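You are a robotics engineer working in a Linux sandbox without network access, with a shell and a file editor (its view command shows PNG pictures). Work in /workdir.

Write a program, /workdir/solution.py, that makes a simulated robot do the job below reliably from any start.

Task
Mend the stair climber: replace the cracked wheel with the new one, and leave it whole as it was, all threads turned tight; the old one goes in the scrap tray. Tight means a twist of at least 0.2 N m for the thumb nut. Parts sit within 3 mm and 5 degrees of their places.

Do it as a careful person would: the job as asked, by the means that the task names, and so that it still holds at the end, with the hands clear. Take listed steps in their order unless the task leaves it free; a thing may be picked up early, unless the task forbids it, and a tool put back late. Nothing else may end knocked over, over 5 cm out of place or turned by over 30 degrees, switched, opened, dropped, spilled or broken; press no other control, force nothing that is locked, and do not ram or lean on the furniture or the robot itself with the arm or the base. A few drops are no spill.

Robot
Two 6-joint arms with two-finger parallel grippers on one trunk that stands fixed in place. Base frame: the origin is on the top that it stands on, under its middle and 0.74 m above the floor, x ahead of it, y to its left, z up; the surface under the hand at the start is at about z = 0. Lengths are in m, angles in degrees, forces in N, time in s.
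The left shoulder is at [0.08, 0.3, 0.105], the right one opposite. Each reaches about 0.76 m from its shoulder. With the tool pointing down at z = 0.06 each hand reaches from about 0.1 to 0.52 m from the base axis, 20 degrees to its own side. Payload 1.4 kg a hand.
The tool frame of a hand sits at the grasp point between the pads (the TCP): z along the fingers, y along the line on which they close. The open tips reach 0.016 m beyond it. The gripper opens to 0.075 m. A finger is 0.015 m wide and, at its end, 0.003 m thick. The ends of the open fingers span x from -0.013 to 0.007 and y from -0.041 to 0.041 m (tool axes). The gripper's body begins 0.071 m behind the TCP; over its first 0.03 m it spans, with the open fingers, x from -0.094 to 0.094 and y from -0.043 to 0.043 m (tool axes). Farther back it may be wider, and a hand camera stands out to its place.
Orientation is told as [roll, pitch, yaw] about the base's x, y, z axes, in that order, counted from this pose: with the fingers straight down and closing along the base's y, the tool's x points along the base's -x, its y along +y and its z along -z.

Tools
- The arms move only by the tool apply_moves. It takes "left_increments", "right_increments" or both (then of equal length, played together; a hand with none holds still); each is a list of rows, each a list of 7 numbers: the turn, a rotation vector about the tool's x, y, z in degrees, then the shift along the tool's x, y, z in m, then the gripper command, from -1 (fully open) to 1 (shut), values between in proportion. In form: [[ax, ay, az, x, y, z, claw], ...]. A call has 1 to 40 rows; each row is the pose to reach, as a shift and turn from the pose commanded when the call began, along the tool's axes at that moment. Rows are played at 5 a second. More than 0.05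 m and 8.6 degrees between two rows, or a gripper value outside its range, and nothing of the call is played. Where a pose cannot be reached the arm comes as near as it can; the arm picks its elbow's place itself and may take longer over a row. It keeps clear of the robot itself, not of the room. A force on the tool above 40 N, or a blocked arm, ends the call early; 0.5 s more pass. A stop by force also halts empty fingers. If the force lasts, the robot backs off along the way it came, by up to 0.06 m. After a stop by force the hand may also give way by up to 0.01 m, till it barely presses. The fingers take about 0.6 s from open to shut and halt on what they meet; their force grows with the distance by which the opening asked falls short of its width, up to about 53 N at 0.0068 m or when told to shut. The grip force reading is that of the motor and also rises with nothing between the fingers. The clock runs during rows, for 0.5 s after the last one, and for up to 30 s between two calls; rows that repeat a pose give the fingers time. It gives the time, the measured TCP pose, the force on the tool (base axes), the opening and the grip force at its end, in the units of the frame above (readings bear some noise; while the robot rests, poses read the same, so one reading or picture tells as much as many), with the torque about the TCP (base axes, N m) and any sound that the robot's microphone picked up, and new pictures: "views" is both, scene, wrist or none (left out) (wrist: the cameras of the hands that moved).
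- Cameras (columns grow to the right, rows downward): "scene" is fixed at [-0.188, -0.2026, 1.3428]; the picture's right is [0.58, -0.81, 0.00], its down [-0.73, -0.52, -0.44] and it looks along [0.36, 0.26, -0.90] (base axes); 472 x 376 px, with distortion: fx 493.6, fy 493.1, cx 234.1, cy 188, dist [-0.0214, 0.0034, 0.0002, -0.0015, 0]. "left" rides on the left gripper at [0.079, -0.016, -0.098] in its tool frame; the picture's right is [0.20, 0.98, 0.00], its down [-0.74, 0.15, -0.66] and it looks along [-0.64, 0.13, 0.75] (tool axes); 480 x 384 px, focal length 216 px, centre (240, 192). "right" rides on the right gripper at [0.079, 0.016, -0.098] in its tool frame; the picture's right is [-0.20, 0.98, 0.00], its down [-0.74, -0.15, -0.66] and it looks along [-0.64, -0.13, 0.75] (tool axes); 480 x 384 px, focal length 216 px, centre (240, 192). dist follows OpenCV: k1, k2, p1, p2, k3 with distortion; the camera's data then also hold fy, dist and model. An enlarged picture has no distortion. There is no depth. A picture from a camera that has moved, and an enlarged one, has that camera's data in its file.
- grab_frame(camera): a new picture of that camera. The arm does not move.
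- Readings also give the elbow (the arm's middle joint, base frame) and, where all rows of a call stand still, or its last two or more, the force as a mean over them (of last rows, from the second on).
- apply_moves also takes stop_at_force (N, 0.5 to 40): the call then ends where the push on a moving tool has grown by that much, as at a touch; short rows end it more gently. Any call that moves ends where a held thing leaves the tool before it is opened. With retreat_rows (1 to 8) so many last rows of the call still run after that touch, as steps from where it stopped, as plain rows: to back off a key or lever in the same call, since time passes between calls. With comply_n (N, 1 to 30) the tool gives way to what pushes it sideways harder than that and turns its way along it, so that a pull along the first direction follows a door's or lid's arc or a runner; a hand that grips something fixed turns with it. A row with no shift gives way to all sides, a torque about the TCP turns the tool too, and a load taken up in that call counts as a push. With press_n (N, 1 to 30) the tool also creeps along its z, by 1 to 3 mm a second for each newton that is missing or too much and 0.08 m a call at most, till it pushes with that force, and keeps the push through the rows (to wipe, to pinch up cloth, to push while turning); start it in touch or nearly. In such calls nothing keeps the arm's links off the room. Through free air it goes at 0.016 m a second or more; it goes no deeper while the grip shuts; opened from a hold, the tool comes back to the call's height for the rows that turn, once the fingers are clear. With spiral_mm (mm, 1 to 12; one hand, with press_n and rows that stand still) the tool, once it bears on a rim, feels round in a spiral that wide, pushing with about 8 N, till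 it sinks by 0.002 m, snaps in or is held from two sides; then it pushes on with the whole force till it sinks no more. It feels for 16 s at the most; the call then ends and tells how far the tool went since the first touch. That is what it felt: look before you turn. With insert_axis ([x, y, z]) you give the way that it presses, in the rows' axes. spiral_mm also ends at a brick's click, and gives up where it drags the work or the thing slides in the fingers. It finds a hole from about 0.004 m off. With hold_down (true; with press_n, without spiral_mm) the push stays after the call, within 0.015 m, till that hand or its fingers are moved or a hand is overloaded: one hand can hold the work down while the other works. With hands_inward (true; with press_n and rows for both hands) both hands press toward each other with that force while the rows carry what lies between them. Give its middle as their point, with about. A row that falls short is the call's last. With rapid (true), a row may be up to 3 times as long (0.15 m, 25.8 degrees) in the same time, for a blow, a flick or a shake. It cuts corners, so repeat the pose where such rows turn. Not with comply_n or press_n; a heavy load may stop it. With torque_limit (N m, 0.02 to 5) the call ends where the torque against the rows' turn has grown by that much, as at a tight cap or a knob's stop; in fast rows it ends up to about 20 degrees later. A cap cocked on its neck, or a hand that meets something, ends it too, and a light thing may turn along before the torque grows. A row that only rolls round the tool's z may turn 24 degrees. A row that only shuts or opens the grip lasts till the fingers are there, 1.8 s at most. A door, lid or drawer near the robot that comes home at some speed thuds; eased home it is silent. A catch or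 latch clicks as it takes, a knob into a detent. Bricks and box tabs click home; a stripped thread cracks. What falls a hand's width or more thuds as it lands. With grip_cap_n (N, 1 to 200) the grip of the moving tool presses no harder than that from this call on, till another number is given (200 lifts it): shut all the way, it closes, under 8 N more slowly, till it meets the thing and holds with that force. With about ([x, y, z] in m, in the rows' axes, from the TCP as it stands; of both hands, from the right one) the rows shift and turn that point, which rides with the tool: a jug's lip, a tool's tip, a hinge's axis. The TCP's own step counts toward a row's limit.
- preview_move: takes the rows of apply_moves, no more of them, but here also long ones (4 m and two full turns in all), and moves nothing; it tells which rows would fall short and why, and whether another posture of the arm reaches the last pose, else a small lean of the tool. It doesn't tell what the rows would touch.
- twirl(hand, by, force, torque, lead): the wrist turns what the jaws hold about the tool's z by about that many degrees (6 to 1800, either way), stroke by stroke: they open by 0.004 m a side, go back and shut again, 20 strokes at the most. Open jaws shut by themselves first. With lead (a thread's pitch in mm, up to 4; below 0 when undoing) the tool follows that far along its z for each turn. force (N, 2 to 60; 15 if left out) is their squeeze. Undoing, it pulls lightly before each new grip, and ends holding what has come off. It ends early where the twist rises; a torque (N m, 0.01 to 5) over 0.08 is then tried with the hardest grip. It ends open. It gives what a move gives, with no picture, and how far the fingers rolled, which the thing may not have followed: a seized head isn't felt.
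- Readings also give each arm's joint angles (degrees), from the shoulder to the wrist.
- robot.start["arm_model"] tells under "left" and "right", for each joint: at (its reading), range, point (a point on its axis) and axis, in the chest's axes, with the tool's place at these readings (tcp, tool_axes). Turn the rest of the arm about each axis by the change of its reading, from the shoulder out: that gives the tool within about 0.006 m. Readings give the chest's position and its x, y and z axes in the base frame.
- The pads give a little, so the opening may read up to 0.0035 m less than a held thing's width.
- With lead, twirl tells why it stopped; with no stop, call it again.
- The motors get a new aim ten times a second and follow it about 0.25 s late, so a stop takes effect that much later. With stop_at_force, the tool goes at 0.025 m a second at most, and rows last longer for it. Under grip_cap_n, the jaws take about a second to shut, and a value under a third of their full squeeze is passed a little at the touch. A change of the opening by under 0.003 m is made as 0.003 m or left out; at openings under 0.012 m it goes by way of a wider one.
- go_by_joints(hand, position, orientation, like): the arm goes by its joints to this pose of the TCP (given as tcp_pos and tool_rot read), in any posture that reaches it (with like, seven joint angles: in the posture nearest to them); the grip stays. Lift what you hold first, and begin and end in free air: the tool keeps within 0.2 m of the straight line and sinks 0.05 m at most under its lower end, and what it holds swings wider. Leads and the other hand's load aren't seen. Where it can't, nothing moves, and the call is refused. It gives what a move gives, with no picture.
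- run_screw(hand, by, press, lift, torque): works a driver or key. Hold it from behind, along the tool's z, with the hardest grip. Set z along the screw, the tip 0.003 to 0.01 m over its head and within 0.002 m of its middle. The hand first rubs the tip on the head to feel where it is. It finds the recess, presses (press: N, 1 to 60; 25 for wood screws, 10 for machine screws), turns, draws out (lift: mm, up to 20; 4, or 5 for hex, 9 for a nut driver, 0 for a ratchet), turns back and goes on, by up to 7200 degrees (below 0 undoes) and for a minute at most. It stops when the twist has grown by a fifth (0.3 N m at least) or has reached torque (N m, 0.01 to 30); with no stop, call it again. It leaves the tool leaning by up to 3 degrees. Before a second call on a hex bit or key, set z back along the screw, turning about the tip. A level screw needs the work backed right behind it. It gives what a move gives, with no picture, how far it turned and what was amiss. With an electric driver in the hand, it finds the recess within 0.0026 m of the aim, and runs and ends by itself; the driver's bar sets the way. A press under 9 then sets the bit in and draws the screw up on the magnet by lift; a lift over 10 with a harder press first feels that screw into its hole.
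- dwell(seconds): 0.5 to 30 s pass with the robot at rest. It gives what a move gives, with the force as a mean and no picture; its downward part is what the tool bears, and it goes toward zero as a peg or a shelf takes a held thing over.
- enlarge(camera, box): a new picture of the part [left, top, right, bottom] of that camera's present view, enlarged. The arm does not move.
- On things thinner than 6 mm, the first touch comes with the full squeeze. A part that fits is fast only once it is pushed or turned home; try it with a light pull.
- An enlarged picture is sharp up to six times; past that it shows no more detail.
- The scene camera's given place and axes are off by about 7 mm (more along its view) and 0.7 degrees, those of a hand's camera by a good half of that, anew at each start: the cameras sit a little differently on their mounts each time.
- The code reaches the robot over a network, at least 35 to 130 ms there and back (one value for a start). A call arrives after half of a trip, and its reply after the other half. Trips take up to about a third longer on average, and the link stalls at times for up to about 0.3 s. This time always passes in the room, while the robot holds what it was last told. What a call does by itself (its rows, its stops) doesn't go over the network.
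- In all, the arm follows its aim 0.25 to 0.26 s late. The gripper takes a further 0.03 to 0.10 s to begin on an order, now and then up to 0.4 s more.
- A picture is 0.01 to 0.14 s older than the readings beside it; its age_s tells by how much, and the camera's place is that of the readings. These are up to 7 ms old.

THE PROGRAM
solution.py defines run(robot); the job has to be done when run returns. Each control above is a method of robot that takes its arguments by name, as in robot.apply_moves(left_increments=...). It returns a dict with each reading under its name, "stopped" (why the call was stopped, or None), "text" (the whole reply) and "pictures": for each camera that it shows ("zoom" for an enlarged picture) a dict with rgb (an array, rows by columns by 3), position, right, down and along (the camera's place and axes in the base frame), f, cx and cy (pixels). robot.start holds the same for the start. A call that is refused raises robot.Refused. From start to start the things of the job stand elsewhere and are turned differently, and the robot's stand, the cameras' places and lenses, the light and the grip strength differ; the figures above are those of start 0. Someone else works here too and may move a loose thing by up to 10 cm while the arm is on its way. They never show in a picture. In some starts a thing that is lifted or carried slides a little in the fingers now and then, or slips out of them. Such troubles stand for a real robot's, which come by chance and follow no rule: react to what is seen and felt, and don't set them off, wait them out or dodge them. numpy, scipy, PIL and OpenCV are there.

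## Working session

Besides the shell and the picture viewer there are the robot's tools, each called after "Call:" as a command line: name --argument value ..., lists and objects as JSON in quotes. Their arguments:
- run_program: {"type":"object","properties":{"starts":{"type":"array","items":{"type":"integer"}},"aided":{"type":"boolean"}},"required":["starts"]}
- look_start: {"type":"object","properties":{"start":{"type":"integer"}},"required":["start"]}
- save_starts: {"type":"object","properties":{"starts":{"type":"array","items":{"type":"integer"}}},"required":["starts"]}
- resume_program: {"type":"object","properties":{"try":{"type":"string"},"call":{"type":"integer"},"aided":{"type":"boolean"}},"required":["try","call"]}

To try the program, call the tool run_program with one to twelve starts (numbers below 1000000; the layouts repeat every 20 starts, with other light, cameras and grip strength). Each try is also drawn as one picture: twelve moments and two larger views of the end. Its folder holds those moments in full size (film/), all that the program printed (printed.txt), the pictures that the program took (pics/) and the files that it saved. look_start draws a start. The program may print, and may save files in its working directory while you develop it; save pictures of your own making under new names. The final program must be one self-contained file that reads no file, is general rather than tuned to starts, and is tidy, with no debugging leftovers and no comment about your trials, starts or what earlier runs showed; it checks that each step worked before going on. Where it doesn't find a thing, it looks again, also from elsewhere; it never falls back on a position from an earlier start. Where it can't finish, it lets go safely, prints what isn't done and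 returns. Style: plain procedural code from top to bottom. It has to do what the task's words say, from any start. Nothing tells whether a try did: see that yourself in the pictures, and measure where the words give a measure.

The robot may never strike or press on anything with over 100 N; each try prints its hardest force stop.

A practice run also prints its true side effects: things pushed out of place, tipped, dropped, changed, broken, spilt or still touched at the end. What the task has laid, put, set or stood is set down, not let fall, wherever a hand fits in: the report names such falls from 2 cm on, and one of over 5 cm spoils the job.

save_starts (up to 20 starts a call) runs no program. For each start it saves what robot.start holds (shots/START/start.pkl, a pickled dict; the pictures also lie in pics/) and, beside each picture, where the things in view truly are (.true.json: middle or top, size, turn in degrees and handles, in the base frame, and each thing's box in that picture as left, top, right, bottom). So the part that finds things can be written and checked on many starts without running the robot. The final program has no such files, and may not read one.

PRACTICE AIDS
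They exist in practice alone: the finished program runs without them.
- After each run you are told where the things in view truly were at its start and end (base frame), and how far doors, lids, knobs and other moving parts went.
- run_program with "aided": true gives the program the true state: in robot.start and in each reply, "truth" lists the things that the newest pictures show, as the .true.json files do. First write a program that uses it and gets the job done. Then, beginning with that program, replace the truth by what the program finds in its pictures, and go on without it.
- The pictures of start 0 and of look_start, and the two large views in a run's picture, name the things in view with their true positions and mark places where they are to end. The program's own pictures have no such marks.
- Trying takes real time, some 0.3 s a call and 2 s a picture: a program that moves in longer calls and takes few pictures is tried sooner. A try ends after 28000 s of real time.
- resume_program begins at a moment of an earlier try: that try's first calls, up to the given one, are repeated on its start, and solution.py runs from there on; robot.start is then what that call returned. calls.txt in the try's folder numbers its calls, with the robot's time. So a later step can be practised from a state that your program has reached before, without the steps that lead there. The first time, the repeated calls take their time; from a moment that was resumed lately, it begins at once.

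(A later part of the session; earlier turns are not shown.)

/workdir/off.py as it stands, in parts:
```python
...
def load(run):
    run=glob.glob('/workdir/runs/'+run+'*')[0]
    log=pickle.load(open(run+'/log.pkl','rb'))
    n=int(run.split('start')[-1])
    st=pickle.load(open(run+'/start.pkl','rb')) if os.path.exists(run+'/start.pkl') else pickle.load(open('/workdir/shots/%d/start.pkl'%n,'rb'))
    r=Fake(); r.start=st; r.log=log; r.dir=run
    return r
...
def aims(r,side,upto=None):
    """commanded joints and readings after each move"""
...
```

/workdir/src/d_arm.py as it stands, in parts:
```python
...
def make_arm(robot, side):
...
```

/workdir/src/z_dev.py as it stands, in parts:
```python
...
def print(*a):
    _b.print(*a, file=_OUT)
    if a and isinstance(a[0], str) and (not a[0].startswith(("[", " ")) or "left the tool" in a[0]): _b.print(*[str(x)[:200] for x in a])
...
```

Call:
run_program --starts '[100,101,106,113,118,111,103,107,115,112,102,116]' --aided true

```text
start 100: the program ran to its end; ended at 930 s after 488 calls; force stops 0; side effects: none; picture: runs/022_start100/film.png
truly, at the start (base frame, m): wheel middle [0.15, 0.097, 0.02], turned 31.0 degrees; wheel middle [0.389, 0.21, 0.045], turned -90.0 degrees; wheel middle [0.308, 0.257, 0.045], turned -90.0 degrees; star plate middle [0.348, 0.21, 0.08], turned -90.0 degrees; thumb nut middle [0.389, 0.21, 0.078], turned -90.0 degrees; thumb nut middle [0.308, 0.257, 0.078], turned -90.0 degrees; thumb nut middle [0.308, 0.163, 0.078], turned -90.0 degrees; cracked wheel middle [0.308, 0.163, 0.045], turned -90.0 degrees; scrap tray top [0.33, -0.125, 0.004], turned -90.0 degrees; stock carton middle [0.475, -0.355, 0.025], turned -89.0 degrees; stock carton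 middle [0.285, -0.355, 0.025], turned -91.0 degrees; scrap tray middle [0.33, -0.125, 0.018], turned -90.0 degrees; stock carton middle [0.665, -0.355, 0.025], turned -91.0 degrees; leaflet middle [0.645, 0.123, 0.133], turned -91.0 degrees
truly, at the end (base frame, m): wheel middle [0.308, 0.163, 0.045], turned 70.0 degrees; wheel middle [0.389, 0.21, 0.045], turned -90.0 degrees; wheel middle [0.308, 0.257, 0.045], turned -90.0 degrees; star plate middle [0.348, 0.21, 0.079], turned -90.0 degrees; thumb nut middle [0.389, 0.21, 0.078], turned 23.0 degrees; thumb nut middle [0.308, 0.257, 0.078], turned 6.0 degrees; thumb nut middle [0.308, 0.163, 0.078], turned 32.0 degrees; cracked wheel middle [0.345, -0.147, 0.024], turned -26.0 degrees; scrap tray top [0.333, -0.122, 0.004], turned -89.0 degrees; stock carton middle [0.475, -0.355, 0.025], turned -89.0 degrees; stock carton middle [0.285, -0.355, 0.025], turned -91.0 degrees; scrap tray middle [0.333, -0.122, 0.018], turned -89.0 degrees; stock carton middle [0.665, -0.355, 0.025], turned -91.0 degrees; leaflet middle [0.645, 0.123, 0.133], turned -91.0 degrees
The stair climber is mended.

start 101: the program ran to its end; ended at 905 s after 488 calls; force stops 0; side effects: none; picture: runs/022_start101/film.png
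truly, at the start (base frame, m): wheel middle [0.197, -0.24, 0.02], turned -98.0 degrees; wheel middle [0.339, -0.09, 0.045], turned -90.0 degrees; wheel middle [0.258, -0.043, 0.045], turned -90.0 degrees; star plate middle [0.298, -0.09, 0.08], turned -90.0 degrees; thumb nut middle [0.339, -0.09, 0.078], turned -90.0 degrees; thumb nut middle [0.258, -0.043, 0.078], turned -90.0 degrees; thumb nut middle [0.258, -0.137, 0.078], turned -90.0 degrees; cracked wheel middle [0.258, -0.137, 0.045], turned -90.0 degrees; scrap tray top [0.28, -0.425, 0.004], turned -90.0 degrees; stock carton middle [0.425, 0.475, 0.025], turned -91.0 degrees; scrap tray middle [0.28, -0.425, 0.018], turned -90.0 degrees; stock carton middle [0.235, 0.475, 0.025], turned -89.0 degrees; stock carton middle [0.615, 0.475, 0.025], turned -89.0 degrees; leaflet middle [0.57, -0.043, 0.133], turned -96.0 degrees; stock carton middle [0.425, -0.655, 0.025], turned -89.0 degrees; stock carton middle [0.235, -0.655, 0.025], turned -91.0 degrees
truly, at the end (base frame, m): wheel middle [0.258, -0.137, 0.045], turned -52.0 degrees; wheel middle [0.339, -0.09, 0.045], turned -90.0 degrees; wheel middle [0.258, -0.043, 0.045], turned -90.0 degrees; star plate middle [0.298, -0.09, 0.079], turned -90.0 degrees; thumb nut middle [0.339, -0.09, 0.078], turned 23.0 degrees; thumb nut middle [0.258, -0.043, 0.078], turned 33.0 degrees; thumb nut middle [0.258, -0.137, 0.078], turned 30.0 degrees; cracked wheel middle [0.278, -0.424, 0.024], turned -160.0 degrees; stock carton middle [0.425, 0.475, 0.025], turned -91.0 degrees; scrap tray middle [0.28, -0.425, 0.018], turned -90.0 degrees; stock carton middle [0.235, 0.475, 0.025], turned -89.0 degrees; stock carton middle [0.615, 0.475, 0.025], turned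 -89.0 degrees; leaflet middle [0.57, -0.043, 0.133], turned -96.0 degrees; stock carton middle [0.425, -0.655, 0.025], turned -89.0 degrees; stock carton middle [0.235, -0.655, 0.025], turned -91.0 degrees; stock carton middle [0.615, -0.655, 0.025], turned -91.0 degrees
The stair climber is mended.

start 106: the program ran to its end; ended at 976 s after 496 calls; force stops 0; side effects: none; picture: runs/022_start106/film.png
truly, at the start (base frame, m): wheel middle [0.181, -0.243, 0.02], turned 170.0 degrees; wheel middle [0.389, -0.09, 0.045], turned -90.0 degrees; wheel middle [0.308, -0.043, 0.045], turned -90.0 degrees; star plate middle [0.348, -0.09, 0.08], turned -90.0 degrees; thumb nut middle [0.389, -0.09, 0.078], turned -90.0 degrees; thumb nut middle [0.308, -0.043, 0.078], turned -90.0 degrees; thumb nut middle [0.308, -0.137, 0.078], turned -90.0 degrees; cracked wheel middle [0.308, -0.137, 0.045], turned -90.0 degrees; scrap tray top [0.33, -0.425, 0.004], turned -90.0 degrees; scrap tray middle [0.33, -0.425, 0.018], turned -90.0 degrees; stock carton middle [0.475, 0.475, 0.025], turned -91.0 degrees; stock carton middle [0.285, 0.475, 0.025], turned -89.0 degrees; leaflet middle [0.585, 0.048, 0.133], turned -78.0 degrees; stock carton middle [0.665, 0.475, 0.025], turned -89.0 degrees; stock carton middle [0.475, -0.655, 0.025], turned -89.0 degrees; stock carton middle [0.285, -0.655, 0.025], turned -91.0 degrees
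truly, at the end (base frame, m): wheel middle [0.308, -0.137, 0.045], turned -150.0 degrees; wheel middle [0.389, -0.09, 0.045], turned -90.0 degrees; wheel middle [0.308, -0.043, 0.045], turned -90.0 degrees; star plate middle [0.348, -0.09, 0.079], turned -90.0 degrees; thumb nut middle [0.389, -0.09, 0.078], turned 111.0 degrees; thumb nut middle [0.308, -0.043, 0.078], turned 24.0 degrees; thumb nut middle [0.308, -0.137, 0.078], turned 123.0 degrees; cracked wheel middle [0.328, -0.425, 0.024], turned -148.0 degrees; scrap tray top [0.33, -0.425, 0.004], turned -90.0 degrees; scrap tray middle [0.33, -0.425, 0.018], turned -90.0 degrees; stock carton middle [0.475, 0.475, 0.025], turned -91.0 degrees; stock carton middle [0.285, 0.475, 0.025], turned -89.0 degrees; leaflet middle [0.585, 0.048, 0.133], turned -78.0 degrees; stock carton middle [0.665, 0.475, 0.025], turned -89.0 degrees; stock carton middle [0.475, -0.655, 0.025], turned -89.0 degrees; stock carton middle [0.285, -0.655, 0.025], turned -91.0 degrees
The stair climber is mended.

start 113: the program ran to its end; ended at 407 s after 188 calls; force stops 0; side effects: none; picture: runs/022_start113/film.png
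truly, at the start (base frame, m): wheel middle [0.396, -0.007, 0.02], turned -1.0 degrees; wheel middle [0.268, 0.07, 0.045], turned -45.0 degrees; wheel middle [0.178, 0.046, 0.045], turned -45.0 degrees; star plate middle [0.239, 0.041, 0.08], turned -45.0 degrees; thumb nut middle [0.268, 0.07, 0.078], turned -45.0 degrees; thumb nut middle [0.178, 0.046, 0.078], turned -45.0 degrees; thumb nut middle [0.244, -0.02, 0.078], turned -45.0 degrees; cracked wheel middle [0.244, -0.02, 0.045], turned -45.0 degrees; scrap tray top [0.463, -0.209, 0.004], turned -45.0 degrees; scrap tray middle [0.463, -0.209, 0.018], turned -45.0 degrees; stock carton middle [0.594, -0.403, 0.025], turned -46.0 degrees; stock carton middle [0.064, 0.665, 0.025], turned -44.0 degrees; stock carton middle [0.728, -0.269, 0.025], turned -44.0 degrees; leaflet middle [0.481, 0.177, 0.133], turned -50.0 degrees
truly, at the end (base frame, m): wheel middle [0.396, -0.007, 0.02], turned -1.0 degrees; wheel middle [0.268, 0.07, 0.045], turned -45.0 degrees; wheel middle [0.178, 0.046, 0.045], turned -45.0 degrees; star plate middle [0.132, -0.078, 0.014], turned -69.0 degrees; thumb nut middle [0.112, 0.127, 0.008], turned -67.0 degrees; thumb nut middle [0.229, -0.1, 0.008], turned -20.0 degrees; thumb nut middle [0.289, -0.098, 0.008], turned -84.0 degrees; cracked wheel middle [0.189, -0.165, 0.02], turned 30.0 degrees; scrap tray top [0.463, -0.209, 0.004], turned -45.0 degrees; scrap tray middle [0.463, -0.209, 0.018], turned -45.0 degrees; stock carton middle [0.594, -0.403, 0.025], turned -46.0 degrees; stock carton middle [0.064, 0.665, 0.025], turned -44.0 degrees; stock carton middle [0.728, -0.269, 0.025], turned -44.0 degrees; leaflet middle [0.481, 0.177, 0.133], turned -50.0 degrees
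Stopped: the cracked wheel doesn't come off
Not done: the cracked wheel isn't in the tray; the new wheel isn't on; the plate isn't back on; not all nuts are tight

start 118: the program ran to its end; ended at 999 s after 519 calls; force stops 0; side effects: none; picture: runs/022_start118/film.png
truly, at the start (base frame, m): wheel middle [0.146, -0.208, 0.02], turned -96.0 degrees; wheel middle [0.389, -0.14, 0.045], turned -90.0 degrees; wheel middle [0.308, -0.093, 0.045], turned -90.0 degrees; star plate middle [0.348, -0.14, 0.08], turned -90.0 degrees; thumb nut middle [0.389, -0.14, 0.078], turned -90.0 degrees; thumb nut middle [0.308, -0.093, 0.078], turned -90.0 degrees; thumb nut middle [0.308, -0.187, 0.078], turned -90.0 degrees; cracked wheel middle [0.308, -0.187, 0.045], turned -90.0 degrees; scrap tray top [0.33, -0.475, 0.004], turned -90.0 degrees; stock carton middle [0.475, 0.425, 0.025], turned -91.0 degrees; stock carton middle [0.285, 0.425, 0.025], turned -89.0 degrees; scrap tray middle [0.33, -0.475, 0.018], turned -90.0 degrees; stock carton middle [0.665, 0.425, 0.025], turned -89.0 degrees; leaflet middle [0.644, 0.002, 0.133], turned -88.0 degrees; stock carton middle [0.475, -0.705, 0.025], turned -89.0 degrees; stock carton middle [0.285, -0.705, 0.025], turned -91.0 degrees
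truly, at the end (base frame, m): wheel middle [0.308, -0.187, 0.045], turned -86.0 degrees; wheel middle [0.389, -0.14, 0.045], turned -90.0 degrees; wheel middle [0.308, -0.093, 0.045], turned -90.0 degrees; star plate middle [0.348, -0.14, 0.079], turned -90.0 degrees; thumb nut middle [0.389, -0.14, 0.078], turned 50.0 degrees; thumb nut middle [0.308, -0.093, 0.078], turned 23.0 degrees; thumb nut middle [0.308, -0.187, 0.078], turned 29.0 degrees; cracked wheel middle [0.33, -0.471, 0.024], turned -146.0 degrees; scrap tray top [0.33, -0.475, 0.004], turned -90.0 degrees; stock carton middle [0.475, 0.425, 0.025], turned -91.0 degrees; stock carton middle [0.285, 0.425, 0.025], turned -89.0 degrees; scrap tray middle [0.33, -0.475, 0.018], turned -90.0 degrees; stock carton middle [0.665, 0.425, 0.025], turned -89.0 degrees; leaflet middle [0.644, 0.002, 0.133], turned -88.0 degrees; stock carton middle [0.475, -0.705, 0.025], turned -89.0 degrees; stock carton middle [0.285, -0.705, 0.025], turned -91.0 degrees
The stair climber is mended.

start 111: the program ran to its end; ended at 1137 s after 593 calls; force stops 0; side effects: none; picture: runs/022_start111/film.png
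truly, at the start (base frame, m): wheel middle [0.399, -0.298, 0.02], turned 66.0 degrees; wheel middle [0.389, -0.14, 0.045], turned -90.0 degrees; wheel middle [0.308, -0.093, 0.045], turned -90.0 degrees; star plate middle [0.348, -0.14, 0.08], turned -90.0 degrees; thumb nut middle [0.389, -0.14, 0.078], turned -90.0 degrees; thumb nut middle [0.308, -0.093, 0.078], turned -90.0 degrees; thumb nut middle [0.308, -0.187, 0.078], turned -90.0 degrees; cracked wheel middle [0.308, -0.187, 0.045], turned -90.0 degrees; scrap tray top [0.33, -0.475, 0.004], turned -90.0 degrees; stock carton middle [0.475, 0.425, 0.025], turned -91.0 degrees; stock carton middle [0.285, 0.425, 0.025], turned -89.0 degrees; scrap tray middle [0.33, -0.475, 0.018], turned -90.0 degrees; stock carton middle [0.665, 0.425, 0.025], turned -89.0 degrees; leaflet middle [0.633, -0.059, 0.133], turned -86.0 degrees; stock carton middle [0.475, -0.705, 0.025], turned -89.0 degrees; stock carton middle [0.285, -0.705, 0.025], turned -91.0 degrees
truly, at the end (base frame, m): wheel middle [0.308, -0.187, 0.045], turned 90.0 degrees; wheel middle [0.389, -0.14, 0.045], turned -90.0 degrees; wheel middle [0.308, -0.093, 0.045], turned -90.0 degrees; star plate middle [0.348, -0.14, 0.079], turned -90.0 degrees; thumb nut middle [0.389, -0.14, 0.078], turned 29.0 degrees; thumb nut middle [0.308, -0.093, 0.078], turned 159.0 degrees; thumb nut middle [0.308, -0.187, 0.078], turned 37.0 degrees; cracked wheel middle [0.328, -0.475, 0.024], turned -146.0 degrees; scrap tray top [0.33, -0.475, 0.004], turned -90.0 degrees; stock carton middle [0.475, 0.425, 0.025], turned -91.0 degrees; stock carton middle [0.285, 0.425, 0.025], turned -89.0 degrees; scrap tray middle [0.33, -0.475, 0.018], turned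 -90.0 degrees; stock carton middle [0.665, 0.425, 0.025], turned -89.0 degrees; leaflet middle [0.633, -0.059, 0.133], turned -86.0 degrees; stock carton middle [0.475, -0.705, 0.025], turned -89.0 degrees; stock carton middle [0.285, -0.705, 0.025], turned -91.0 degrees
The stair climber is mended.

start 103: the program ran to its end; ended at 888 s after 470 calls; force stops 0; side effects: none; picture: runs/022_start103/film.png
truly, at the start (base frame, m): wheel middle [0.137, 0.095, 0.02], turned 0.0 degrees; wheel middle [0.389, 0.21, 0.045], turned -90.0 degrees; wheel middle [0.308, 0.257, 0.045], turned -90.0 degrees; star plate middle [0.348, 0.21, 0.08], turned -90.0 degrees; thumb nut middle [0.389, 0.21, 0.078], turned -90.0 degrees; thumb nut middle [0.308, 0.257, 0.078], turned -90.0 degrees; thumb nut middle [0.308, 0.163, 0.078], turned -90.0 degrees; cracked wheel middle [0.308, 0.163, 0.045], turned -90.0 degrees; scrap tray top [0.33, -0.125, 0.004], turned -90.0 degrees; stock carton middle [0.475, -0.355, 0.025], turned -89.0 degrees; stock carton middle [0.285, -0.355, 0.025], turned -91.0 degrees; leaflet middle [0.57, 0.32, 0.133], turned -89.0 degrees; scrap tray middle [0.33, -0.125, 0.018], turned -90.0 degrees; stock carton middle [0.665, -0.355, 0.025], turned -91.0 degrees
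truly, at the end (base frame, m): wheel middle [0.308, 0.163, 0.045], turned 40.0 degrees; wheel middle [0.389, 0.21, 0.045], turned -90.0 degrees; wheel middle [0.308, 0.257, 0.045], turned -90.0 degrees; star plate middle [0.348, 0.21, 0.079], turned -90.0 degrees; thumb nut middle [0.389, 0.21, 0.078], turned 28.0 degrees; thumb nut middle [0.308, 0.257, 0.078], turned 29.0 degrees; thumb nut middle [0.308, 0.163, 0.078], turned 34.0 degrees; cracked wheel middle [0.33, -0.124, 0.024], turned 151.0 degrees; scrap tray top [0.33, -0.125, 0.004], turned -90.0 degrees; stock carton middle [0.475, -0.355, 0.025], turned -89.0 degrees; stock carton middle [0.285, -0.355, 0.025], turned -91.0 degrees; leaflet middle [0.57, 0.32, 0.133], turned -89.0 degrees; scrap tray middle [0.33, -0.125, 0.018], turned -90.0 degrees; stock carton middle [0.665, -0.355, 0.025], turned -91.0 degrees
The stair climber is mended.

start 107: the program ran to its end; ended at 887 s after 476 calls; force stops 1, the hardest at 43 N; side effects: none; picture: runs/022_start107/film.png
truly, at the start (base frame, m): wheel middle [0.346, -0.249, 0.02], turned -6.0 degrees; wheel middle [0.339, -0.09, 0.045], turned -90.0 degrees; wheel middle [0.258, -0.043, 0.045], turned -90.0 degrees; star plate middle [0.298, -0.09, 0.08], turned -90.0 degrees; thumb nut middle [0.339, -0.09, 0.078], turned -90.0 degrees; thumb nut middle [0.258, -0.043, 0.078], turned -90.0 degrees; thumb nut middle [0.258, -0.137, 0.078], turned -90.0 degrees; cracked wheel middle [0.258, -0.137, 0.045], turned -90.0 degrees; scrap tray top [0.28, -0.425, 0.004], turned -90.0 degrees; stock carton middle [0.425, 0.475, 0.025], turned -91.0 degrees; scrap tray middle [0.28, -0.425, 0.018], turned -90.0 degrees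; stock carton middle [0.235, 0.475, 0.025], turned -89.0 degrees; stock carton middle [0.615, 0.475, 0.025], turned -89.0 degrees; leaflet middle [0.581, 0.001, 0.133], turned -94.0 degrees; stock carton middle [0.425, -0.655, 0.025], turned -89.0 degrees; stock carton middle [0.235, -0.655, 0.025], turned -91.0 degrees
truly, at the end (base frame, m): wheel middle [0.258, -0.137, 0.045], turned 31.0 degrees; wheel middle [0.339, -0.09, 0.045], turned -90.0 degrees; wheel middle [0.258, -0.043, 0.045], turned -90.0 degrees; star plate middle [0.298, -0.091, 0.08], turned -90.0 degrees; thumb nut middle [0.339, -0.09, 0.078], turned 22.0 degrees; thumb nut middle [0.258, -0.043, 0.078], turned -20.0 degrees; thumb nut middle [0.183, -0.138, 0.008], turned 37.0 degrees; cracked wheel middle [0.279, -0.426, 0.024], turned -162.0 degrees; scrap tray top [0.28, -0.425, 0.004], turned -90.0 degrees; stock carton middle [0.425, 0.475, 0.025], turned -91.0 degrees; scrap tray middle [0.28, -0.425, 0.018], turned -90.0 degrees; stock carton middle [0.235, 0.475, 0.025], turned -89.0 degrees; stock carton middle [0.615, 0.475, 0.025], turned -89.0 degrees; stock carton middle [0.235, -0.655, 0.025], turned -91.0 degrees; leaflet middle [0.581, 0.001, 0.133], turned -94.0 degrees; stock carton middle [0.425, -0.655, 0.025], turned -89.0 degrees
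Stopped: the nut can't be found within reach
Not done: not all nuts are tight

start 115: the program ran to its end; ended at 956 s after 512 calls; force stops 0; side effects: none; picture: runs/022_start115/film.png
truly, at the start (base frame, m): wheel middle [0.127, -0.159, 0.02], turned -58.0 degrees; wheel middle [0.389, -0.09, 0.045], turned -90.0 degrees; wheel middle [0.308, -0.043, 0.045], turned -90.0 degrees; star plate middle [0.348, -0.09, 0.08], turned -90.0 degrees; thumb nut middle [0.389, -0.09, 0.078], turned -90.0 degrees; thumb nut middle [0.308, -0.043, 0.078], turned -90.0 degrees; thumb nut middle [0.308, -0.137, 0.078], turned -90.0 degrees; cracked wheel middle [0.308, -0.137, 0.045], turned -90.0 degrees; scrap tray top [0.33, -0.425, 0.004], turned -90.0 degrees; scrap tray middle [0.33, -0.425, 0.018], turned -90.0 degrees; stock carton middle [0.475, 0.475, 0.025], turned -91.0 degrees; stock carton middle [0.285, 0.475, 0.025], turned -89.0 degrees; leaflet middle [0.629, -0.105, 0.133], turned -87.0 degrees; stock carton middle [0.665, 0.475, 0.025], turned -89.0 degrees; stock carton middle [0.475, -0.655, 0.025], turned -89.0 degrees; stock carton middle [0.285, -0.655, 0.025], turned -91.0 degrees
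truly, at the end (base frame, m): wheel middle [0.308, -0.137, 0.045], turned -56.0 degrees; wheel middle [0.389, -0.09, 0.045], turned -90.0 degrees; wheel middle [0.308, -0.043, 0.045], turned -90.0 degrees; star plate middle [0.348, -0.09, 0.079], turned -90.0 degrees; thumb nut middle [0.389, -0.09, 0.078], turned -70.0 degrees; thumb nut middle [0.308, -0.043, 0.078], turned 23.0 degrees; thumb nut middle [0.308, -0.137, 0.078], turned -102.0 degrees; cracked wheel middle [0.327, -0.425, 0.024], turned -145.0 degrees; scrap tray top [0.33, -0.425, 0.004], turned -90.0 degrees; scrap tray middle [0.33, -0.425, 0.018], turned -90.0 degrees; stock carton middle [0.475, 0.475, 0.025], turned -91.0 degrees; stock carton middle [0.285, 0.475, 0.025], turned -89.0 degrees; leaflet middle [0.629, -0.105, 0.133], turned -87.0 degrees; stock carton middle [0.665, 0.475, 0.025], turned -89.0 degrees; stock carton middle [0.475, -0.655, 0.025], turned -89.0 degrees; stock carton middle [0.285, -0.655, 0.025], turned -91.0 degrees
The stair climber is mended.

start 112: the program ran to its end; ended at 883 s after 453 calls; force stops 0; side effects: none; picture: runs/022_start112/film.png
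truly, at the start (base frame, m): wheel middle [0.247, -0.32, 0.02], turned -72.0 degrees; wheel middle [0.389, -0.14, 0.045], turned -90.0 degrees; wheel middle [0.308, -0.093, 0.045], turned -90.0 degrees; star plate middle [0.348, -0.14, 0.08], turned -90.0 degrees; thumb nut middle [0.389, -0.14, 0.078], turned -90.0 degrees; thumb nut middle [0.308, -0.093, 0.078], turned -90.0 degrees; thumb nut middle [0.308, -0.187, 0.078], turned -90.0 degrees; cracked wheel middle [0.308, -0.187, 0.045], turned -90.0 degrees; scrap tray top [0.33, -0.475, 0.004], turned -90.0 degrees; stock carton middle [0.475, 0.425, 0.025], turned -91.0 degrees; stock carton middle [0.285, 0.425, 0.025], turned -89.0 degrees; scrap tray middle [0.33, -0.475, 0.018], turned -90.0 degrees; leaflet middle [0.58, -0.118, 0.133], turned -96.0 degrees; stock carton middle [0.665, 0.425, 0.025], turned -89.0 degrees; stock carton middle [0.475, -0.705, 0.025], turned -89.0 degrees; stock carton middle [0.285, -0.705, 0.025], turned -91.0 degrees
truly, at the end (base frame, m): wheel middle [0.308, -0.187, 0.045], turned -40.0 degrees; wheel middle [0.389, -0.14, 0.045], turned -90.0 degrees; wheel middle [0.308, -0.093, 0.045], turned -90.0 degrees; star plate middle [0.348, -0.14, 0.079], turned -90.0 degrees; thumb nut middle [0.389, -0.14, 0.078], turned 14.0 degrees; thumb nut middle [0.308, -0.093, 0.078], turned 30.0 degrees; thumb nut middle [0.308, -0.187, 0.078], turned 34.0 degrees; cracked wheel middle [0.329, -0.473, 0.024], turned -149.0 degrees; scrap tray top [0.33, -0.475, 0.004], turned -90.0 degrees; stock carton middle [0.475, 0.425, 0.025], turned -91.0 degrees; stock carton middle [0.285, 0.425, 0.025], turned -89.0 degrees; scrap tray middle [0.33, -0.475, 0.018], turned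 -90.0 degrees; leaflet middle [0.58, -0.118, 0.133], turned -96.0 degrees; stock carton middle [0.665, 0.425, 0.025], turned -89.0 degrees; stock carton middle [0.475, -0.705, 0.025], turned -89.0 degrees; stock carton middle [0.285, -0.705, 0.025], turned -91.0 degrees
The stair climber is mended.

start 102: the program ran to its end; ended at 990 s after 496 calls; force stops 0; side effects: none; picture: runs/022_start102/film.png
truly, at the start (base frame, m): wheel middle [0.256, -0.244, 0.02], turned -130.0 degrees; wheel middle [0.389, -0.09, 0.045], turned -90.0 degrees; wheel middle [0.308, -0.043, 0.045], turned -90.0 degrees; star plate middle [0.348, -0.09, 0.08], turned -90.0 degrees; thumb nut middle [0.389, -0.09, 0.078], turned -90.0 degrees; thumb nut middle [0.308, -0.043, 0.078], turned -90.0 degrees; thumb nut middle [0.308, -0.137, 0.078], turned -90.0 degrees; cracked wheel middle [0.308, -0.137, 0.045], turned -90.0 degrees; scrap tray top [0.33, -0.425, 0.004], turned -90.0 degrees; scrap tray middle [0.33, -0.425, 0.018], turned -90.0 degrees; stock carton middle [0.475, 0.475, 0.025], turned -91.0 degrees; stock carton middle [0.285, 0.475, 0.025], turned -89.0 degrees; leaflet middle [0.611, -0.163, 0.133], turned -94.0 degrees; stock carton middle [0.665, 0.475, 0.025], turned -89.0 degrees; stock carton middle [0.475, -0.655, 0.025], turned -89.0 degrees; stock carton middle [0.285, -0.655, 0.025], turned -91.0 degrees
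truly, at the end (base frame, m): wheel middle [0.308, -0.137, 0.045], turned -111.0 degrees; wheel middle [0.389, -0.09, 0.045], turned -90.0 degrees; wheel middle [0.308, -0.043, 0.045], turned -90.0 degrees; star plate middle [0.349, -0.09, 0.079], turned -90.0 degrees; thumb nut middle [0.389, -0.09, 0.078], turned 1.0 degrees; thumb nut middle [0.308, -0.043, 0.078], turned 16.0 degrees; thumb nut middle [0.308, -0.137, 0.078], turned 111.0 degrees; cracked wheel middle [0.329, -0.425, 0.024], turned -150.0 degrees; scrap tray top [0.33, -0.425, 0.004], turned -90.0 degrees; scrap tray middle [0.33, -0.425, 0.018], turned -90.0 degrees; stock carton middle [0.475, 0.475, 0.025], turned -91.0 degrees; stock carton middle [0.285, 0.475, 0.025], turned -89.0 degrees; leaflet middle [0.611, -0.163, 0.133], turned -94.0 degrees; stock carton middle [0.665, 0.475, 0.025], turned -89.0 degrees; stock carton middle [0.475, -0.655, 0.025], turned -89.0 degrees; stock carton middle [0.285, -0.655, 0.025], turned -91.0 degrees
The stair climber is mended.

start 116: the program ran to its end; ended at 948 s after 502 calls; force stops 0; side effects: none; picture: runs/022_start116/film.png
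truly, at the start (base frame, m): wheel middle [0.374, -0.309, 0.02], turned -108.0 degrees; wheel middle [0.389, -0.14, 0.045], turned -90.0 degrees; wheel middle [0.308, -0.093, 0.045], turned -90.0 degrees; star plate middle [0.348, -0.14, 0.08], turned -90.0 degrees; thumb nut middle [0.389, -0.14, 0.078], turned -90.0 degrees; thumb nut middle [0.308, -0.093, 0.078], turned -90.0 degrees; thumb nut middle [0.308, -0.187, 0.078], turned -90.0 degrees; cracked wheel middle [0.308, -0.187, 0.045], turned -90.0 degrees; scrap tray top [0.33, -0.475, 0.004], turned -90.0 degrees; stock carton middle [0.475, 0.425, 0.025], turned -91.0 degrees; stock carton middle [0.285, 0.425, 0.025], turned -89.0 degrees; scrap tray middle [0.33, -0.475, 0.018], turned -90.0 degrees; leaflet middle [0.638, -0.174, 0.133], turned -88.0 degrees; stock carton middle [0.665, 0.425, 0.025], turned -89.0 degrees; stock carton middle [0.475, -0.705, 0.025], turned -89.0 degrees; stock carton middle [0.285, -0.705, 0.025], turned -91.0 degrees
truly, at the end (base frame, m): wheel middle [0.308, -0.186, 0.045], turned -84.0 degrees; wheel middle [0.389, -0.14, 0.045], turned -90.0 degrees; wheel middle [0.308, -0.093, 0.045], turned -90.0 degrees; star plate middle [0.348, -0.14, 0.079], turned -90.0 degrees; thumb nut middle [0.389, -0.14, 0.078], turned 10.0 degrees; thumb nut middle [0.308, -0.093, 0.078], turned 29.0 degrees; thumb nut middle [0.308, -0.187, 0.078], turned 126.0 degrees; cracked wheel middle [0.327, -0.474, 0.024], turned -146.0 degrees; scrap tray top [0.33, -0.475, 0.004], turned -90.0 degrees; stock carton middle [0.475, 0.425, 0.025], turned -91.0 degrees; stock carton middle [0.285, 0.425, 0.025], turned -89.0 degrees; scrap tray middle [0.33, -0.475, 0.018], turned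 -90.0 degrees; leaflet middle [0.638, -0.174, 0.133], turned -88.0 degrees; stock carton middle [0.665, 0.425, 0.025], turned -89.0 degrees; stock carton middle [0.475, -0.705, 0.025], turned -89.0 degrees; stock carton middle [0.285, -0.705, 0.025], turned -91.0 degrees
The stair climber is mended.
```

```bash
cd /workdir; tail -22 runs/022_start113/log.txt | cut -c1-260; echo; grep -h "left the tool\|passed its limit\|sound" runs/022_*/log.txt | cut -c1-250; grep -c "search" runs/022_*/log.txt
```

```text
[171 t616]   see cracked wheel True | tcp [258.51 -20.99  88.47] yaw -58.2 lean 0.5 w 41.3 F [1.1, 0.0, 1.2] Mz 0.01 
[173 t618]       fit 0.99 [-0.05 -0.24  0.08] [-0.08  0.12  0.12]
[173 t618]   align  True off [-0.01  0.17 -0.52 -2.4   1.49 -0.04] | tcp [257.95 -20.12  72.69] yaw -58.2 lean 0.3 w 41.3 F [0.8, 0.4, 4.6] Mz 0.01 
[173 t618]   see cracked wheel True | tcp [257.95 -20.12  72.69] yaw -58.2 lean 0.3 w 41.3 F [0.8, 0.4, 4.6] Mz 0.01 
[173 t618]   straddle cracked wheel True | tcp [257.95 -20.12  72.69] yaw -58.2 lean 0.3 w 41.3 F [0.8, 0.4, 4.6] Mz 0.01 
[174 t619]   close_on cracked wheel True | tcp [257.95 -20.12  72.99] yaw -58.2 lean 0.3 w 22.6 F [-0.5, 0.3, 5.3] Mz 0.0 
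Stopped: the cracked wheel doesn't come off
[175 t623] >> stand_down 
[175 t623] >> park 
[176 t632]   travel   | tcp [ 204.05 -166.06   90.64] yaw 17.0 lean 6.4 w 22.6 F [1.1, -3.6, -0.2] Mz 0.01 TRUE [('cracked wheel', (0.189, -0.169, 0.06), 30.0, 6)]
[177 t633]   spot_is_bare  True | tcp [ 204.05 -166.06   90.64] yaw 17.0 lean 6.4 w 22.6 F [1.1, -3.6, -0.2] Mz 0.01 
[177 t633] >> set_down 
[178 t633]       fit 0.87 [ 0.25 -0.31 -0.9 ] [-0.73  0.11 -0.03]
[178 t633]   see_grasp  True g [-1.09 -0.26 48.92] tilt [-0.07  0.65] | tcp [ 204.05 -166.06   90.64] yaw 17.0 lean 6.4 w 22.6 F [1.1, -3.6, -0.2] Mz 0.01 TRUE [('cracked wheel', (0.189, -0.169, 0.061), 30.0, 6)]
[179 t637]   travel   | tcp [ 202.5  -166.7    63.46] yaw 17.1 lean 2.8 w 22.6 F [-0.4, 2.8, -0.5] Mz -0.03 TRUE [('cracked wheel', (0.189, -0.167, 0.034), 30.0, 3)]
[180 t642]   lower  6.41 | tcp [ 201.7  -165.53   49.4 ] yaw 17.0 lean 1.5 w 22.6 F [-1.8, 3.9, 4.0] Mz 0.0 TRUE [('cracked wheel', (0.188, -0.165, 0.02), 30.0, 2)]
[182 t646]   let_go   | tcp [ 201.7  -164.83   50.1 ] yaw 17.0 lean 1.5 w 40.6 F [-2.3, 6.1, -2.4] Mz -0.01 TRUE [('cracked wheel', (0.189, -0.165, 0.02), 30.0, 0)]
[183 t647]       fit 0.86 [-0.43 -0.24 -0.04] [-0.72  0.63 -0.  ]
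[183 t647]   see cracked wheel True | tcp [ 201.7  -164.83   50.1 ] yaw 17.0 lean 1.5 w 40.6 F [-2.3, 6.1, -2.4] Mz -0.01 
[185 t649] >> retire 
[188 t662]   travel   | tcp [243.92 467.42 204.15] yaw 1.1 lean 10.6 w 46.5 F [-0.9, -2.9, -2.4] Mz 0.03 
Not done: the cracked wheel isn't in the tray; the new wheel isn't on; the plate isn't back on; not all nuts are tight

   [430 apply_moves] right joints allow a turn about the tool's z of: [100.0, -150.0] | stops so far: 1, the hardest at 43 N | stopped in row 6 (right hand): the force on the tool passed its limit at 43 N (the readings are from after the stop); the c
runs/022_start100/log.txt:0
runs/022_start101/log.txt:0
runs/022_start102/log.txt:0
runs/022_start103/log.txt:0
runs/022_start106/log.txt:0
runs/022_start107/log.txt:1
runs/022_start111/log.txt:0
runs/022_start112/log.txt:0
runs/022_start113/log.txt:0
runs/022_start115/log.txt:0
runs/022_start116/log.txt:0
runs/022_start118/log.txt:0
```

```bash
cd /workdir && grep -n "passed its limit" runs/022_start107/log.txt | cut -c1-50; awk '/>> take nut/{n++} n>=3' runs/022_start107/log.txt | head -70 | cut -c1-240
```

```text
580:   [430 apply_moves] right joints allow a turn
[414 t1332] >> take nut
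   [415 preview_move] every row is in reach
[416 t1336]   travel   | tcp [ 170.05 -148.71   45.31] yaw 30.2 lean 0.6 w 42.2 F [0.2, -0.2, 2.0] Mz 0.02 
[417 t1337]       fit 0.99 [11.77  7.76  1.12] [-0.01 -0.35  0.16]
[417 t1337]   see nut True | tcp [ 170.05 -148.71   45.31] yaw 30.2 lean 0.6 w 42.2 F [0.2, -0.2, 2.0] Mz 0.02 
[419 t1345]   settle   | tcp [ 177.92 -135.94   44.78] yaw 28.2 lean 1.8 w 42.2 F [0.3, 0.6, 12.4] Mz 0.0 
[420 t1345]       fit 0.99 [-1.1   1.41 -0.51] [ 0.06 -0.31  0.06]
[420 t1345]   see nut True | tcp [ 177.92 -135.94   44.78] yaw 28.2 lean 1.8 w 42.2 F [0.3, 0.6, 12.4] Mz 0.0 TRUE [('wheel', (0.258, -0.137, 0.045), 26.0, 2)]
[422 t1352]   settle   | tcp [ 174.98 -133.33   41.97] yaw 26.6 lean 1.3 w 42.2 F [-0.8, -0.8, 17.2] Mz 0.01 
[423 t1353]       fit 0.99 [-0.59  0.03 -0.66] [-0.09 -0.27 -0.09]
[423 t1353]   see nut True | tcp [ 174.98 -133.33   41.97] yaw 26.6 lean 1.3 w 42.2 F [-0.8, -0.8, 17.2] Mz 0.01 
[425 t1356]       fit 0.98 [-1.74 -2.68 -3.79] [-0.37  0.27  0.01]
[425 t1356]   see nut True | tcp [ 173.97 -135.74   37.34] yaw 26.1 lean 1.2 w 42.1 F [-3.1, -0.4, 33.0] Mz -0.08 
[428 t1363]   settle   | tcp [ 172.66 -137.43   36.51] yaw 26.8 lean 1.0 w 42.1 F [-3.0, -0.1, 27.0] Mz -0.06 
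[429 t1364]       fit 0.98 [-0.08  0.08  0.39] [-0.44  0.28 -0.03]
[429 t1364]   see nut True | tcp [ 172.66 -137.43   36.51] yaw 26.8 lean 1.0 w 42.1 F [-3.0, -0.1, 27.0] Mz -0.06 TRUE [('wheel', (0.258, -0.137, 0.045), 28.0, 2)]
   [430 apply_moves] right joints allow a turn about the tool's z of: [100.0, -150.0] | stops so far: 1, the hardest at 43 N | stopped in row 6 (right hand): the force on the tool passed its limit at 43 N (the readings are from after the st
[431 t1366]       fit 0.97 [2.83 2.21 3.98] [ 0.1  -0.17  0.01]
[431 t1366]   see nut True | tcp [ 175.15 -135.67   40.34] yaw 26.6 lean 2.1 w 42.1 F [-1.5, 0.8, 9.0] Mz 0.01 
[434 t1372]   settle   | tcp [ 175.35 -134.42   42.49] yaw 26.7 lean 1.3 w 42.2 F [0.5, -0.2, 11.8] Mz 0.03 
[435 t1373]       fit 0.98 [-0.69  0.5   0.03] [ 0.03 -0.3   0.19]
[435 t1373]   see nut True | tcp [ 175.35 -134.42   42.49] yaw 26.7 lean 1.3 w 42.2 F [0.5, -0.2, 11.8] Mz 0.03 
[437 t1377]       fit 0.98 [-1.96 -1.93 -3.67] [-0.42  0.17 -0.08]
[437 t1377]   see nut True | tcp [ 173.98 -136.26   37.66] yaw 26.4 lean 1.4 w 42.2 F [-2.7, -0.7, 27.0] Mz -0.02 
[440 t1382]   settle   | tcp [ 172.27 -135.72   38.45] yaw 26.5 lean 1.2 w 42.1 F [-1.4, -0.3, 18.2] Mz 0.02 
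[441 t1383]       fit 0.98 [1.83 1.49 3.14] [ 0.05 -0.2   0.08]
[441 t1383]   see nut True | tcp [ 172.27 -135.72   38.45] yaw 26.5 lean 1.2 w 42.1 F [-1.4, -0.3, 18.2] Mz 0.02 TRUE [('wheel', (0.258, -0.137, 0.045), 29.0, 2)]
[443 t1385]       fit 0.97 [-1.5  -2.76 -4.21] [-0.51  0.3  -0.22]
[443 t1385]   see nut True | tcp [ 171.13 -138.19   34.16] yaw 26.2 lean 0.3 w 42.1 F [-5.1, -0.6, 30.6] Mz -0.11 
[446 t1392]   settle   | tcp [ 172.03 -137.79   36.04] yaw 26.4 lean 0.5 w 42.1 F [-2.3, -0.2, 25.3] Mz -0.02 
[447 t1393]       fit 0.98 [1.14 1.88 2.11] [-0.21  0.12  0.1 ]
[447 t1393]   see nut True | tcp [ 172.03 -137.79   36.04] yaw 26.4 lean 0.5 w 42.1 F [-2.3, -0.2, 25.3] Mz -0.02 TRUE [('wheel', (0.258, -0.137, 0.045), 31.0, 2)]
[449 t1396]       fit 0.99 [-1.24 -1.59 -2.52] [-0.47  0.36 -0.06]
[449 t1396]   see nut True | tcp [ 171.01 -139.38   33.3 ] yaw 26.4 lean 0.2 w 42.1 F [-5.8, -3.0, 37.9] Mz -0.14 
[450 t1397]   straddle nut False | tcp [ 173.1  -138.2    38.59] yaw 26.6 lean 1.2 w 42.2 F [-2.9, -0.3, 12.6] Mz -0.06 
[450 t1398] >> search nut
[454 t1406]   travel   | tcp [ 181.97 -124.72  135.48] yaw 55.7 lean 1.5 w 42.2 F [-1.5, -1.7, -2.3] Mz -0.06 TRUE [('wheel', (0.258, -0.137, 0.045), 31.0, 0)]
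[456 t1409]   travel   | tcp [ 284.95 -123.14  137.47] yaw 37.7 lean 1.5 w 42.2 F [-2.6, -1.8, -2.0] Mz 0.04 
[458 t1414]   travel   | tcp [391.32 -82.39  31.29] yaw 2.9 lean 1.3 w 42.2 F [-0.1, -0.4, 2.1] Mz 0.01 
[459 t1415]       fit 0.16 [-3.47 14.26 -8.49] [-0.62  0.22 -4.76]
[459 t1415]   see nut False | tcp [391.32 -82.39  31.29] yaw 2.9 lean 1.3 w 42.2 F [-0.1, -0.4, 2.1] Mz 0.01 
[460 t1420]   travel   | tcp [210.26 -21.24 149.74] yaw 61.1 lean 1.3 w 42.2 F [1.5, 3.7, 0.5] Mz -0.05 
[462 t1424]   travel   | tcp [ 117.64 -107.6   157.56] yaw 72.8 lean 1.5 w 42.2 F [1.0, 2.6, 1.9] Mz 0.02 
[464 t1428]   travel   | tcp [ 237.86 -210.02  152.58] yaw 25.6 lean 1.2 w 42.2 F [-1.4, -0.4, -1.2] Mz 0.02 
[466 t1432]   travel   | tcp [315.57  14.12 159.94] yaw 50.0 lean 9.2 w 42.2 F [-3.0, -4.9, -2.1] Mz 0.01 
[468 t1435]   travel   | tcp [171.51  89.42 158.11] yaw 73.9 lean 8.5 w 42.2 F [-0.3, -0.4, -1.6] Mz -0.03 
   [470 apply_moves] right hand out of reach, approached as far as the arm can: row 10 (row 10: the arm would meet the robot's body; short by 0.008 m and 2.0 degrees) | right joints allow a turn about the tool's z of: [150.0, 0.0] | stops s
[470 t1439]   travel   | tcp [ 51.32 -48.22 160.26] yaw 111.7 lean 6.7 w 42.2 F [0.2, 2.3, 1.3] Mz -0.03 
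[472 t1446]   travel   | tcp [ 158.73 -437.97  116.45] yaw -81.9 lean 7.2 w 42.2 F [1.2, -2.6, 0.6] Mz 0.04 
Stopped: the nut can't be found within reach
[473 t1447] >> stand_down 
[474 t1448] >> retire 
   [476 apply_moves] right hand out of reach, approached as far as the arm can: row 1 (row 1: the arm would meet the robot's body; short by 0.008 m and 4.0 degrees) | right joints allow a turn about the tool's z of: [0.0, -50.0] | stops so 
[476 t1452]   travel   | tcp [  67.2  -399.82   97.72] yaw -137.7 lean 11.4 w 47.2 F [0.6, -2.2, -1.3] Mz 0.06 
Not done: not all nuts are tight
```

```bash
cd /workdir && cat > t.py <<'E'
from off import *
r=load('022_start113')
arm=make_arm(r,'left')
for n,a,q,rep in aims(r,'left'):
    if n>172: print(n, 'aim',a,'q',q, len(r.log[n-1][1]['left_increments']), rep['left_tcp_pos'], rep['left_force'], [l for l in rep['text'].split('\n') if 'reach' in l])
r=load('022_start107')
arm=make_arm(r,'right')
for n,a,q,rep in aims(r,'right'):
    if n>462: print(n, 'aim',a,'q',q, len(r.log[n-1][1]['right_increments']), rep['right_tcp_pos'], rep['right_force'], [l for l in rep['text'].split('\n') if 'reach' in l])
E
python3 t.py
```

```text
174 aim [58.48 35.6  72.88 75.87 88.68  0.07] q [58.27 34.26 72.05 76.7  88.49  0.08] 1 [0.2478, -0.0121, 0.0744] [-0.5, 0.3, 5.3] []
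175 aim [58.42 30.98 61.33 86.62 88.52  0.15] q [58.2  32.98 62.21 86.22 88.5   0.  ] 18 [0.2478, -0.0111, 0.125] [0.5, 0.7, -3.8] []
176 aim [67.19 46.28 46.7  82.06 86.9  84.1 ] q [67.36 47.62 45.8  83.02 87.53 84.41] 20 [0.1955, -0.1569, 0.0902] [1.1, -3.6, -0.2] []
179 aim [68.14 53.82 42.37 84.77 88.52 85.31] q [67.74 52.01 43.79 84.18 88.09 84.85] 6 [0.194, -0.1575, 0.0637] [-0.4, 2.8, -0.5] []
180 aim [67.8  55.74 44.93 82.14 88.07 84.81] q [67.78 53.02 45.12 83.14 88.1  84.84] 8 [0.1932, -0.1563, 0.0499] [-1.8, 3.9, 4.0] []
181 aim [67.88 53.67 44.84 83.26 88.05 84.87] q [67.73 52.85 45.27 83.16 88.11 84.79] 3 [0.1934, -0.1557, 0.0506] [-1.0, 4.5, 0.2] []
182 aim [67.88 53.67 44.84 83.26 88.05 84.87] q [67.75 52.78 45.4  83.1  88.11 84.81] 1 [0.1932, -0.1556, 0.0506] [-2.3, 6.1, -2.4] []
184 aim [67.75 48.68 47.36 82.15 87.19 84.75] q [67.61 50.04 47.09 82.58 87.76 84.73] 6 [0.1927, -0.1539, 0.0652] [3.0, -6.1, 1.7] []
185 aim [67.75 48.68 47.36 82.15 87.19 84.75] q [67.58 50.18 46.94 82.69 87.87 84.69] 1 [0.1932, -0.1537, 0.0647] [-1.0, -1.3, -0.4] []
186 aim [67.62 47.59 46.01 83.68 87.07 84.67] q [67.57 50.1  43.74 84.87 87.77 84.72] 5 [0.1939, -0.1559, 0.0793] [2.1, -5.8, 0.7] []
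187 aim [-17.23 -17.53 100.34  85.28  90.91 -14.36] q [-16.77 -16.86  99.71  85.31  90.32 -12.41] 40 [0.2355, 0.3637, 0.2038] [0.7, -0.9, 1.0] []
188 aim [-35.71  -4.13  89.87  86.58  89.74 -35.44] q [-35.37  -4.74  90.84  86.2   90.22 -34.83] 7 [0.2368, 0.457, 0.2018] [-0.9, -2.9, -2.4] []
464 aim [ 25.89  -6.45 102.94  80.35  88.43   0.97] q [ 26.5   -6.89 104.9   79.77  88.83   0.69] 12 [0.2414, -0.2051, 0.1506] [-1.4, -0.4, -1.2] []
466 aim [50.85 34.93 47.56 84.82 89.06  0.04] q [50.81 33.69 50.62 83.67 88.39  0.89] 15 [0.3158, 0.0223, 0.1646] [-3.0, -4.9, -2.1] []
468 aim [74.36 34.82 47.12 84.95 89.87 -0.4 ] q [74.15 34.59 49.59 84.52 88.65  0.24] 10 [0.1685, 0.0971, 0.1627] [-0.3, -0.4, -1.6] []
470 aim [170.09  -7.04 104.22  80.35  92.7    1.01] q [ 93.83  -1.84  97.43  75.5   87.   -17.85] 26 [0.0476, -0.043, 0.1604] [0.2, 2.3, 1.3] ["right hand out of reach, approached as far as the arm can: row 10 (row 10: the arm would meet the robot's body; short by 0.008 m and 2.0 degrees)"]
472 aim [-25.9   -5.65 104.11  80.29  88.4    1.1 ] q [-59.63  -8.5  116.02  76.73  89.56  22.21] 31 [0.1635, -0.4412, 0.1131] [1.2, -2.6, 0.6] []
474 aim [-25.9   -5.65 104.11  80.29  88.4    1.1 ] q [-59.58  -8.61 116.    76.75  89.79  22.56] 1 [0.1633, -0.4414, 0.1134] [1.2, -2.7, 0.6] []
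475 aim [-57.36  -6.75 112.68  80.58  88.98  22.52] q [-96.42 -20.84 131.25  79.31  91.48  39.08] 11 [0.0718, -0.4041, 0.0908] [0.2, -0.5, -1.8] []
476 aim [ 2.14 25.47 68.9  84.01 85.95 -0.62] q [-98.05 -22.19 131.26  79.21  91.9   40.18] 37 [0.0681, -0.4055, 0.0923] [0.6, -2.2, -1.3] ["right hand out of reach, approached as far as the arm can: row 1 (row 1: the arm would meet the robot's body; short by 0.008 m and 4.0 degrees)"]
```

```bash
cd /workdir && awk '/>> scrap/{n++} n>=1' runs/022_start100/log.txt | head -22 | cut -c1-230; for s in 100 101 102 103 106 107 111 112 115 116 118; do echo "$s: $(grep -c '>> line_up' runs/022_start$s/log.txt) lineups; $(grep -c ' settle' runs/022_start$s/log.txt) settles; $(grep -c '>> take' runs/022_start$s/log.txt) takes; falses: $(grep ' False' runs/022_start$s/log.txt | awk '{print $3}' | sort | uniq -c | tr '\n' ' '); wring: $(grep 'wring' runs/022_start$s/log.txt | awk '{print $NF}' | tr '\n' ' ')"; done
```

```text
[189 t625] >> scrap 
[190 t633]   travel   | tcp [ 336.72 -160.9   111.71] yaw 30.1 lean 16.0 w 22.8 F [-3.8, 6.4, -5.2] Mz -0.02 TRUE [('cracked wheel', (0.357, -0.149, 0.065), -27.0, 13)]
[191 t634]       fit 0.68 [-0.87 -6.96 -5.42] [-0.06 -0.57  3.73]
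[191 t634]   see scrap tray True | tcp [ 336.72 -160.9   111.71] yaw 30.1 lean 16.0 w 22.8 F [-3.8, 6.4, -5.2] Mz -0.02 TRUE [('cracked wheel', (0.357, -0.15, 0.067), -27.0, 13)]
[192 t636]   travel   | tcp [ 309.19 -130.99   96.96] yaw 30.5 lean 7.4 w 22.8 F [4.4, -5.5, 0.5] Mz -0.01 TRUE [('cracked wheel', (0.331, -0.123, 0.066), -27.0, 7)]
[193 t636]       fit 0.89 [ 0.4  -3.56  6.41] [0.33 0.23 0.53]
[193 t636]   see scrap tray True | tcp [ 309.19 -130.99   96.96] yaw 30.5 lean 7.4 w 22.8 F [4.4, -5.5, 0.5] Mz -0.01 TRUE [('cracked wheel', (0.331, -0.123, 0.065), -27.0, 6)]
[193 t636] >> set_down 
[194 t637]       fit 0.81 [-0.03  0.07 -0.03] [0.08 0.03 0.  ]
[194 t637]   see_grasp  True g [-1.23  0.29 49.29] tilt [ 0.18 -0.15] | tcp [ 309.19 -130.99   96.96] yaw 30.5 lean 7.4 w 22.8 F [4.4, -5.5, 0.5] Mz -0.01 TRUE [('cracked wheel', (0.33, -0.123, 0.065), -27.0, 6)]
[195 t641]   travel   | tcp [ 335.16 -170.21   77.64] yaw 30.2 lean 13.7 w 22.8 F [-4.1, 7.5, -5.0] Mz -0.01 TRUE [('cracked wheel', (0.352, -0.153, 0.026), -27.0, 10), ('scrap tray', (0.333, -0.126, 0.018), -89.0, 0)]
[196 t646]   lower  5.55 | tcp [ 317.27 -146.6    54.82] yaw 31.2 lean 5.7 w 22.8 F [3.8, -6.4, 4.1] Mz -0.04 TRUE [('scrap tray', (0.333, -0.122, 0.018), -89.0, 0), ('cracked wheel', (0.337, -0.138, 0.025), -26.0, 6)]
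[198 t648]   let_go   | tcp [ 322.34 -154.03   70.81] yaw 31.1 lean 9.0 w 40.9 F [-3.5, 5.3, -2.6] Mz 0.02 TRUE [('cracked wheel', (0.345, -0.147, 0.024), -26.0, 0)]
[199 t649]       fit 0.85 [  1.47  -0.06 -14.43] [-0.98  1.25  0.  ]
[199 t649]   see cracked wheel True | tcp [ 322.34 -154.03   70.81] yaw 31.1 lean 9.0 w 40.9 F [-3.5, 5.3, -2.6] Mz 0.02 
[200 t651] CHECKPOINT 200 call 200
[200 t651] >> take new wheel
   [201 preview_move] every row is in reach
[202 t656]   travel   | tcp [128.72  94.97  72.35] yaw -70.9 lean 0.5 w 40.9 F [2.1, 0.3, 1.5] Mz -0.05 
[203 t657]       fit 0.93 [-3.19 -5.52  3.82] [-0.25 -0.17  0.  ]
[203 t657]   see new wheel True | tcp [128.72  94.97  72.35] yaw -70.9 lean 0.5 w 40.9 F [2.1, 0.3, 1.5] Mz -0.05 
[205 t663]   settle   | tcp [125.68  88.71  66.21] yaw -71.3 lean 0.4 w 40.9 F [0.6, 0.5, 2.1] Mz -0.01 
100: 5 lineups; 29 settles; 7 takes; falses: ; wring: 0.58 0.61 0.59 
101: 5 lineups; 30 settles; 7 takes; falses: ; wring: 0.52 0.53 0.53 
102: 5 lineups; 30 settles; 7 takes; falses: ; wring: 0.6 0.55 0.55 
103: 5 lineups; 27 settles; 7 takes; falses: ; wring: 0.57 0.56 0.56 
106: 5 lineups; 32 settles; 7 takes; falses: ; wring: 0.54 0.51 0.52 
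107: 4 lineups; 31 settles; 7 takes; falses:       1 see       1 straddle ; wring: 0.56 0.56 
111: 6 lineups; 40 settles; 7 takes; falses:       1 tighten ; wring: 0.51 0.53 0.52 0.53 
112: 5 lineups; 24 settles; 7 takes; falses: ; wring: 0.54 0.56 0.52 
115: 6 lineups; 31 settles; 7 takes; falses: ; wring: 0.53 0.54 0.55 
116: 5 lineups; 33 settles; 7 takes; falses: ; wring: 0.53 0.52 0.54 
118: 5 lineups; 37 settles; 8 takes; falses: ; wring: 0.54 0.53 0.61 
```

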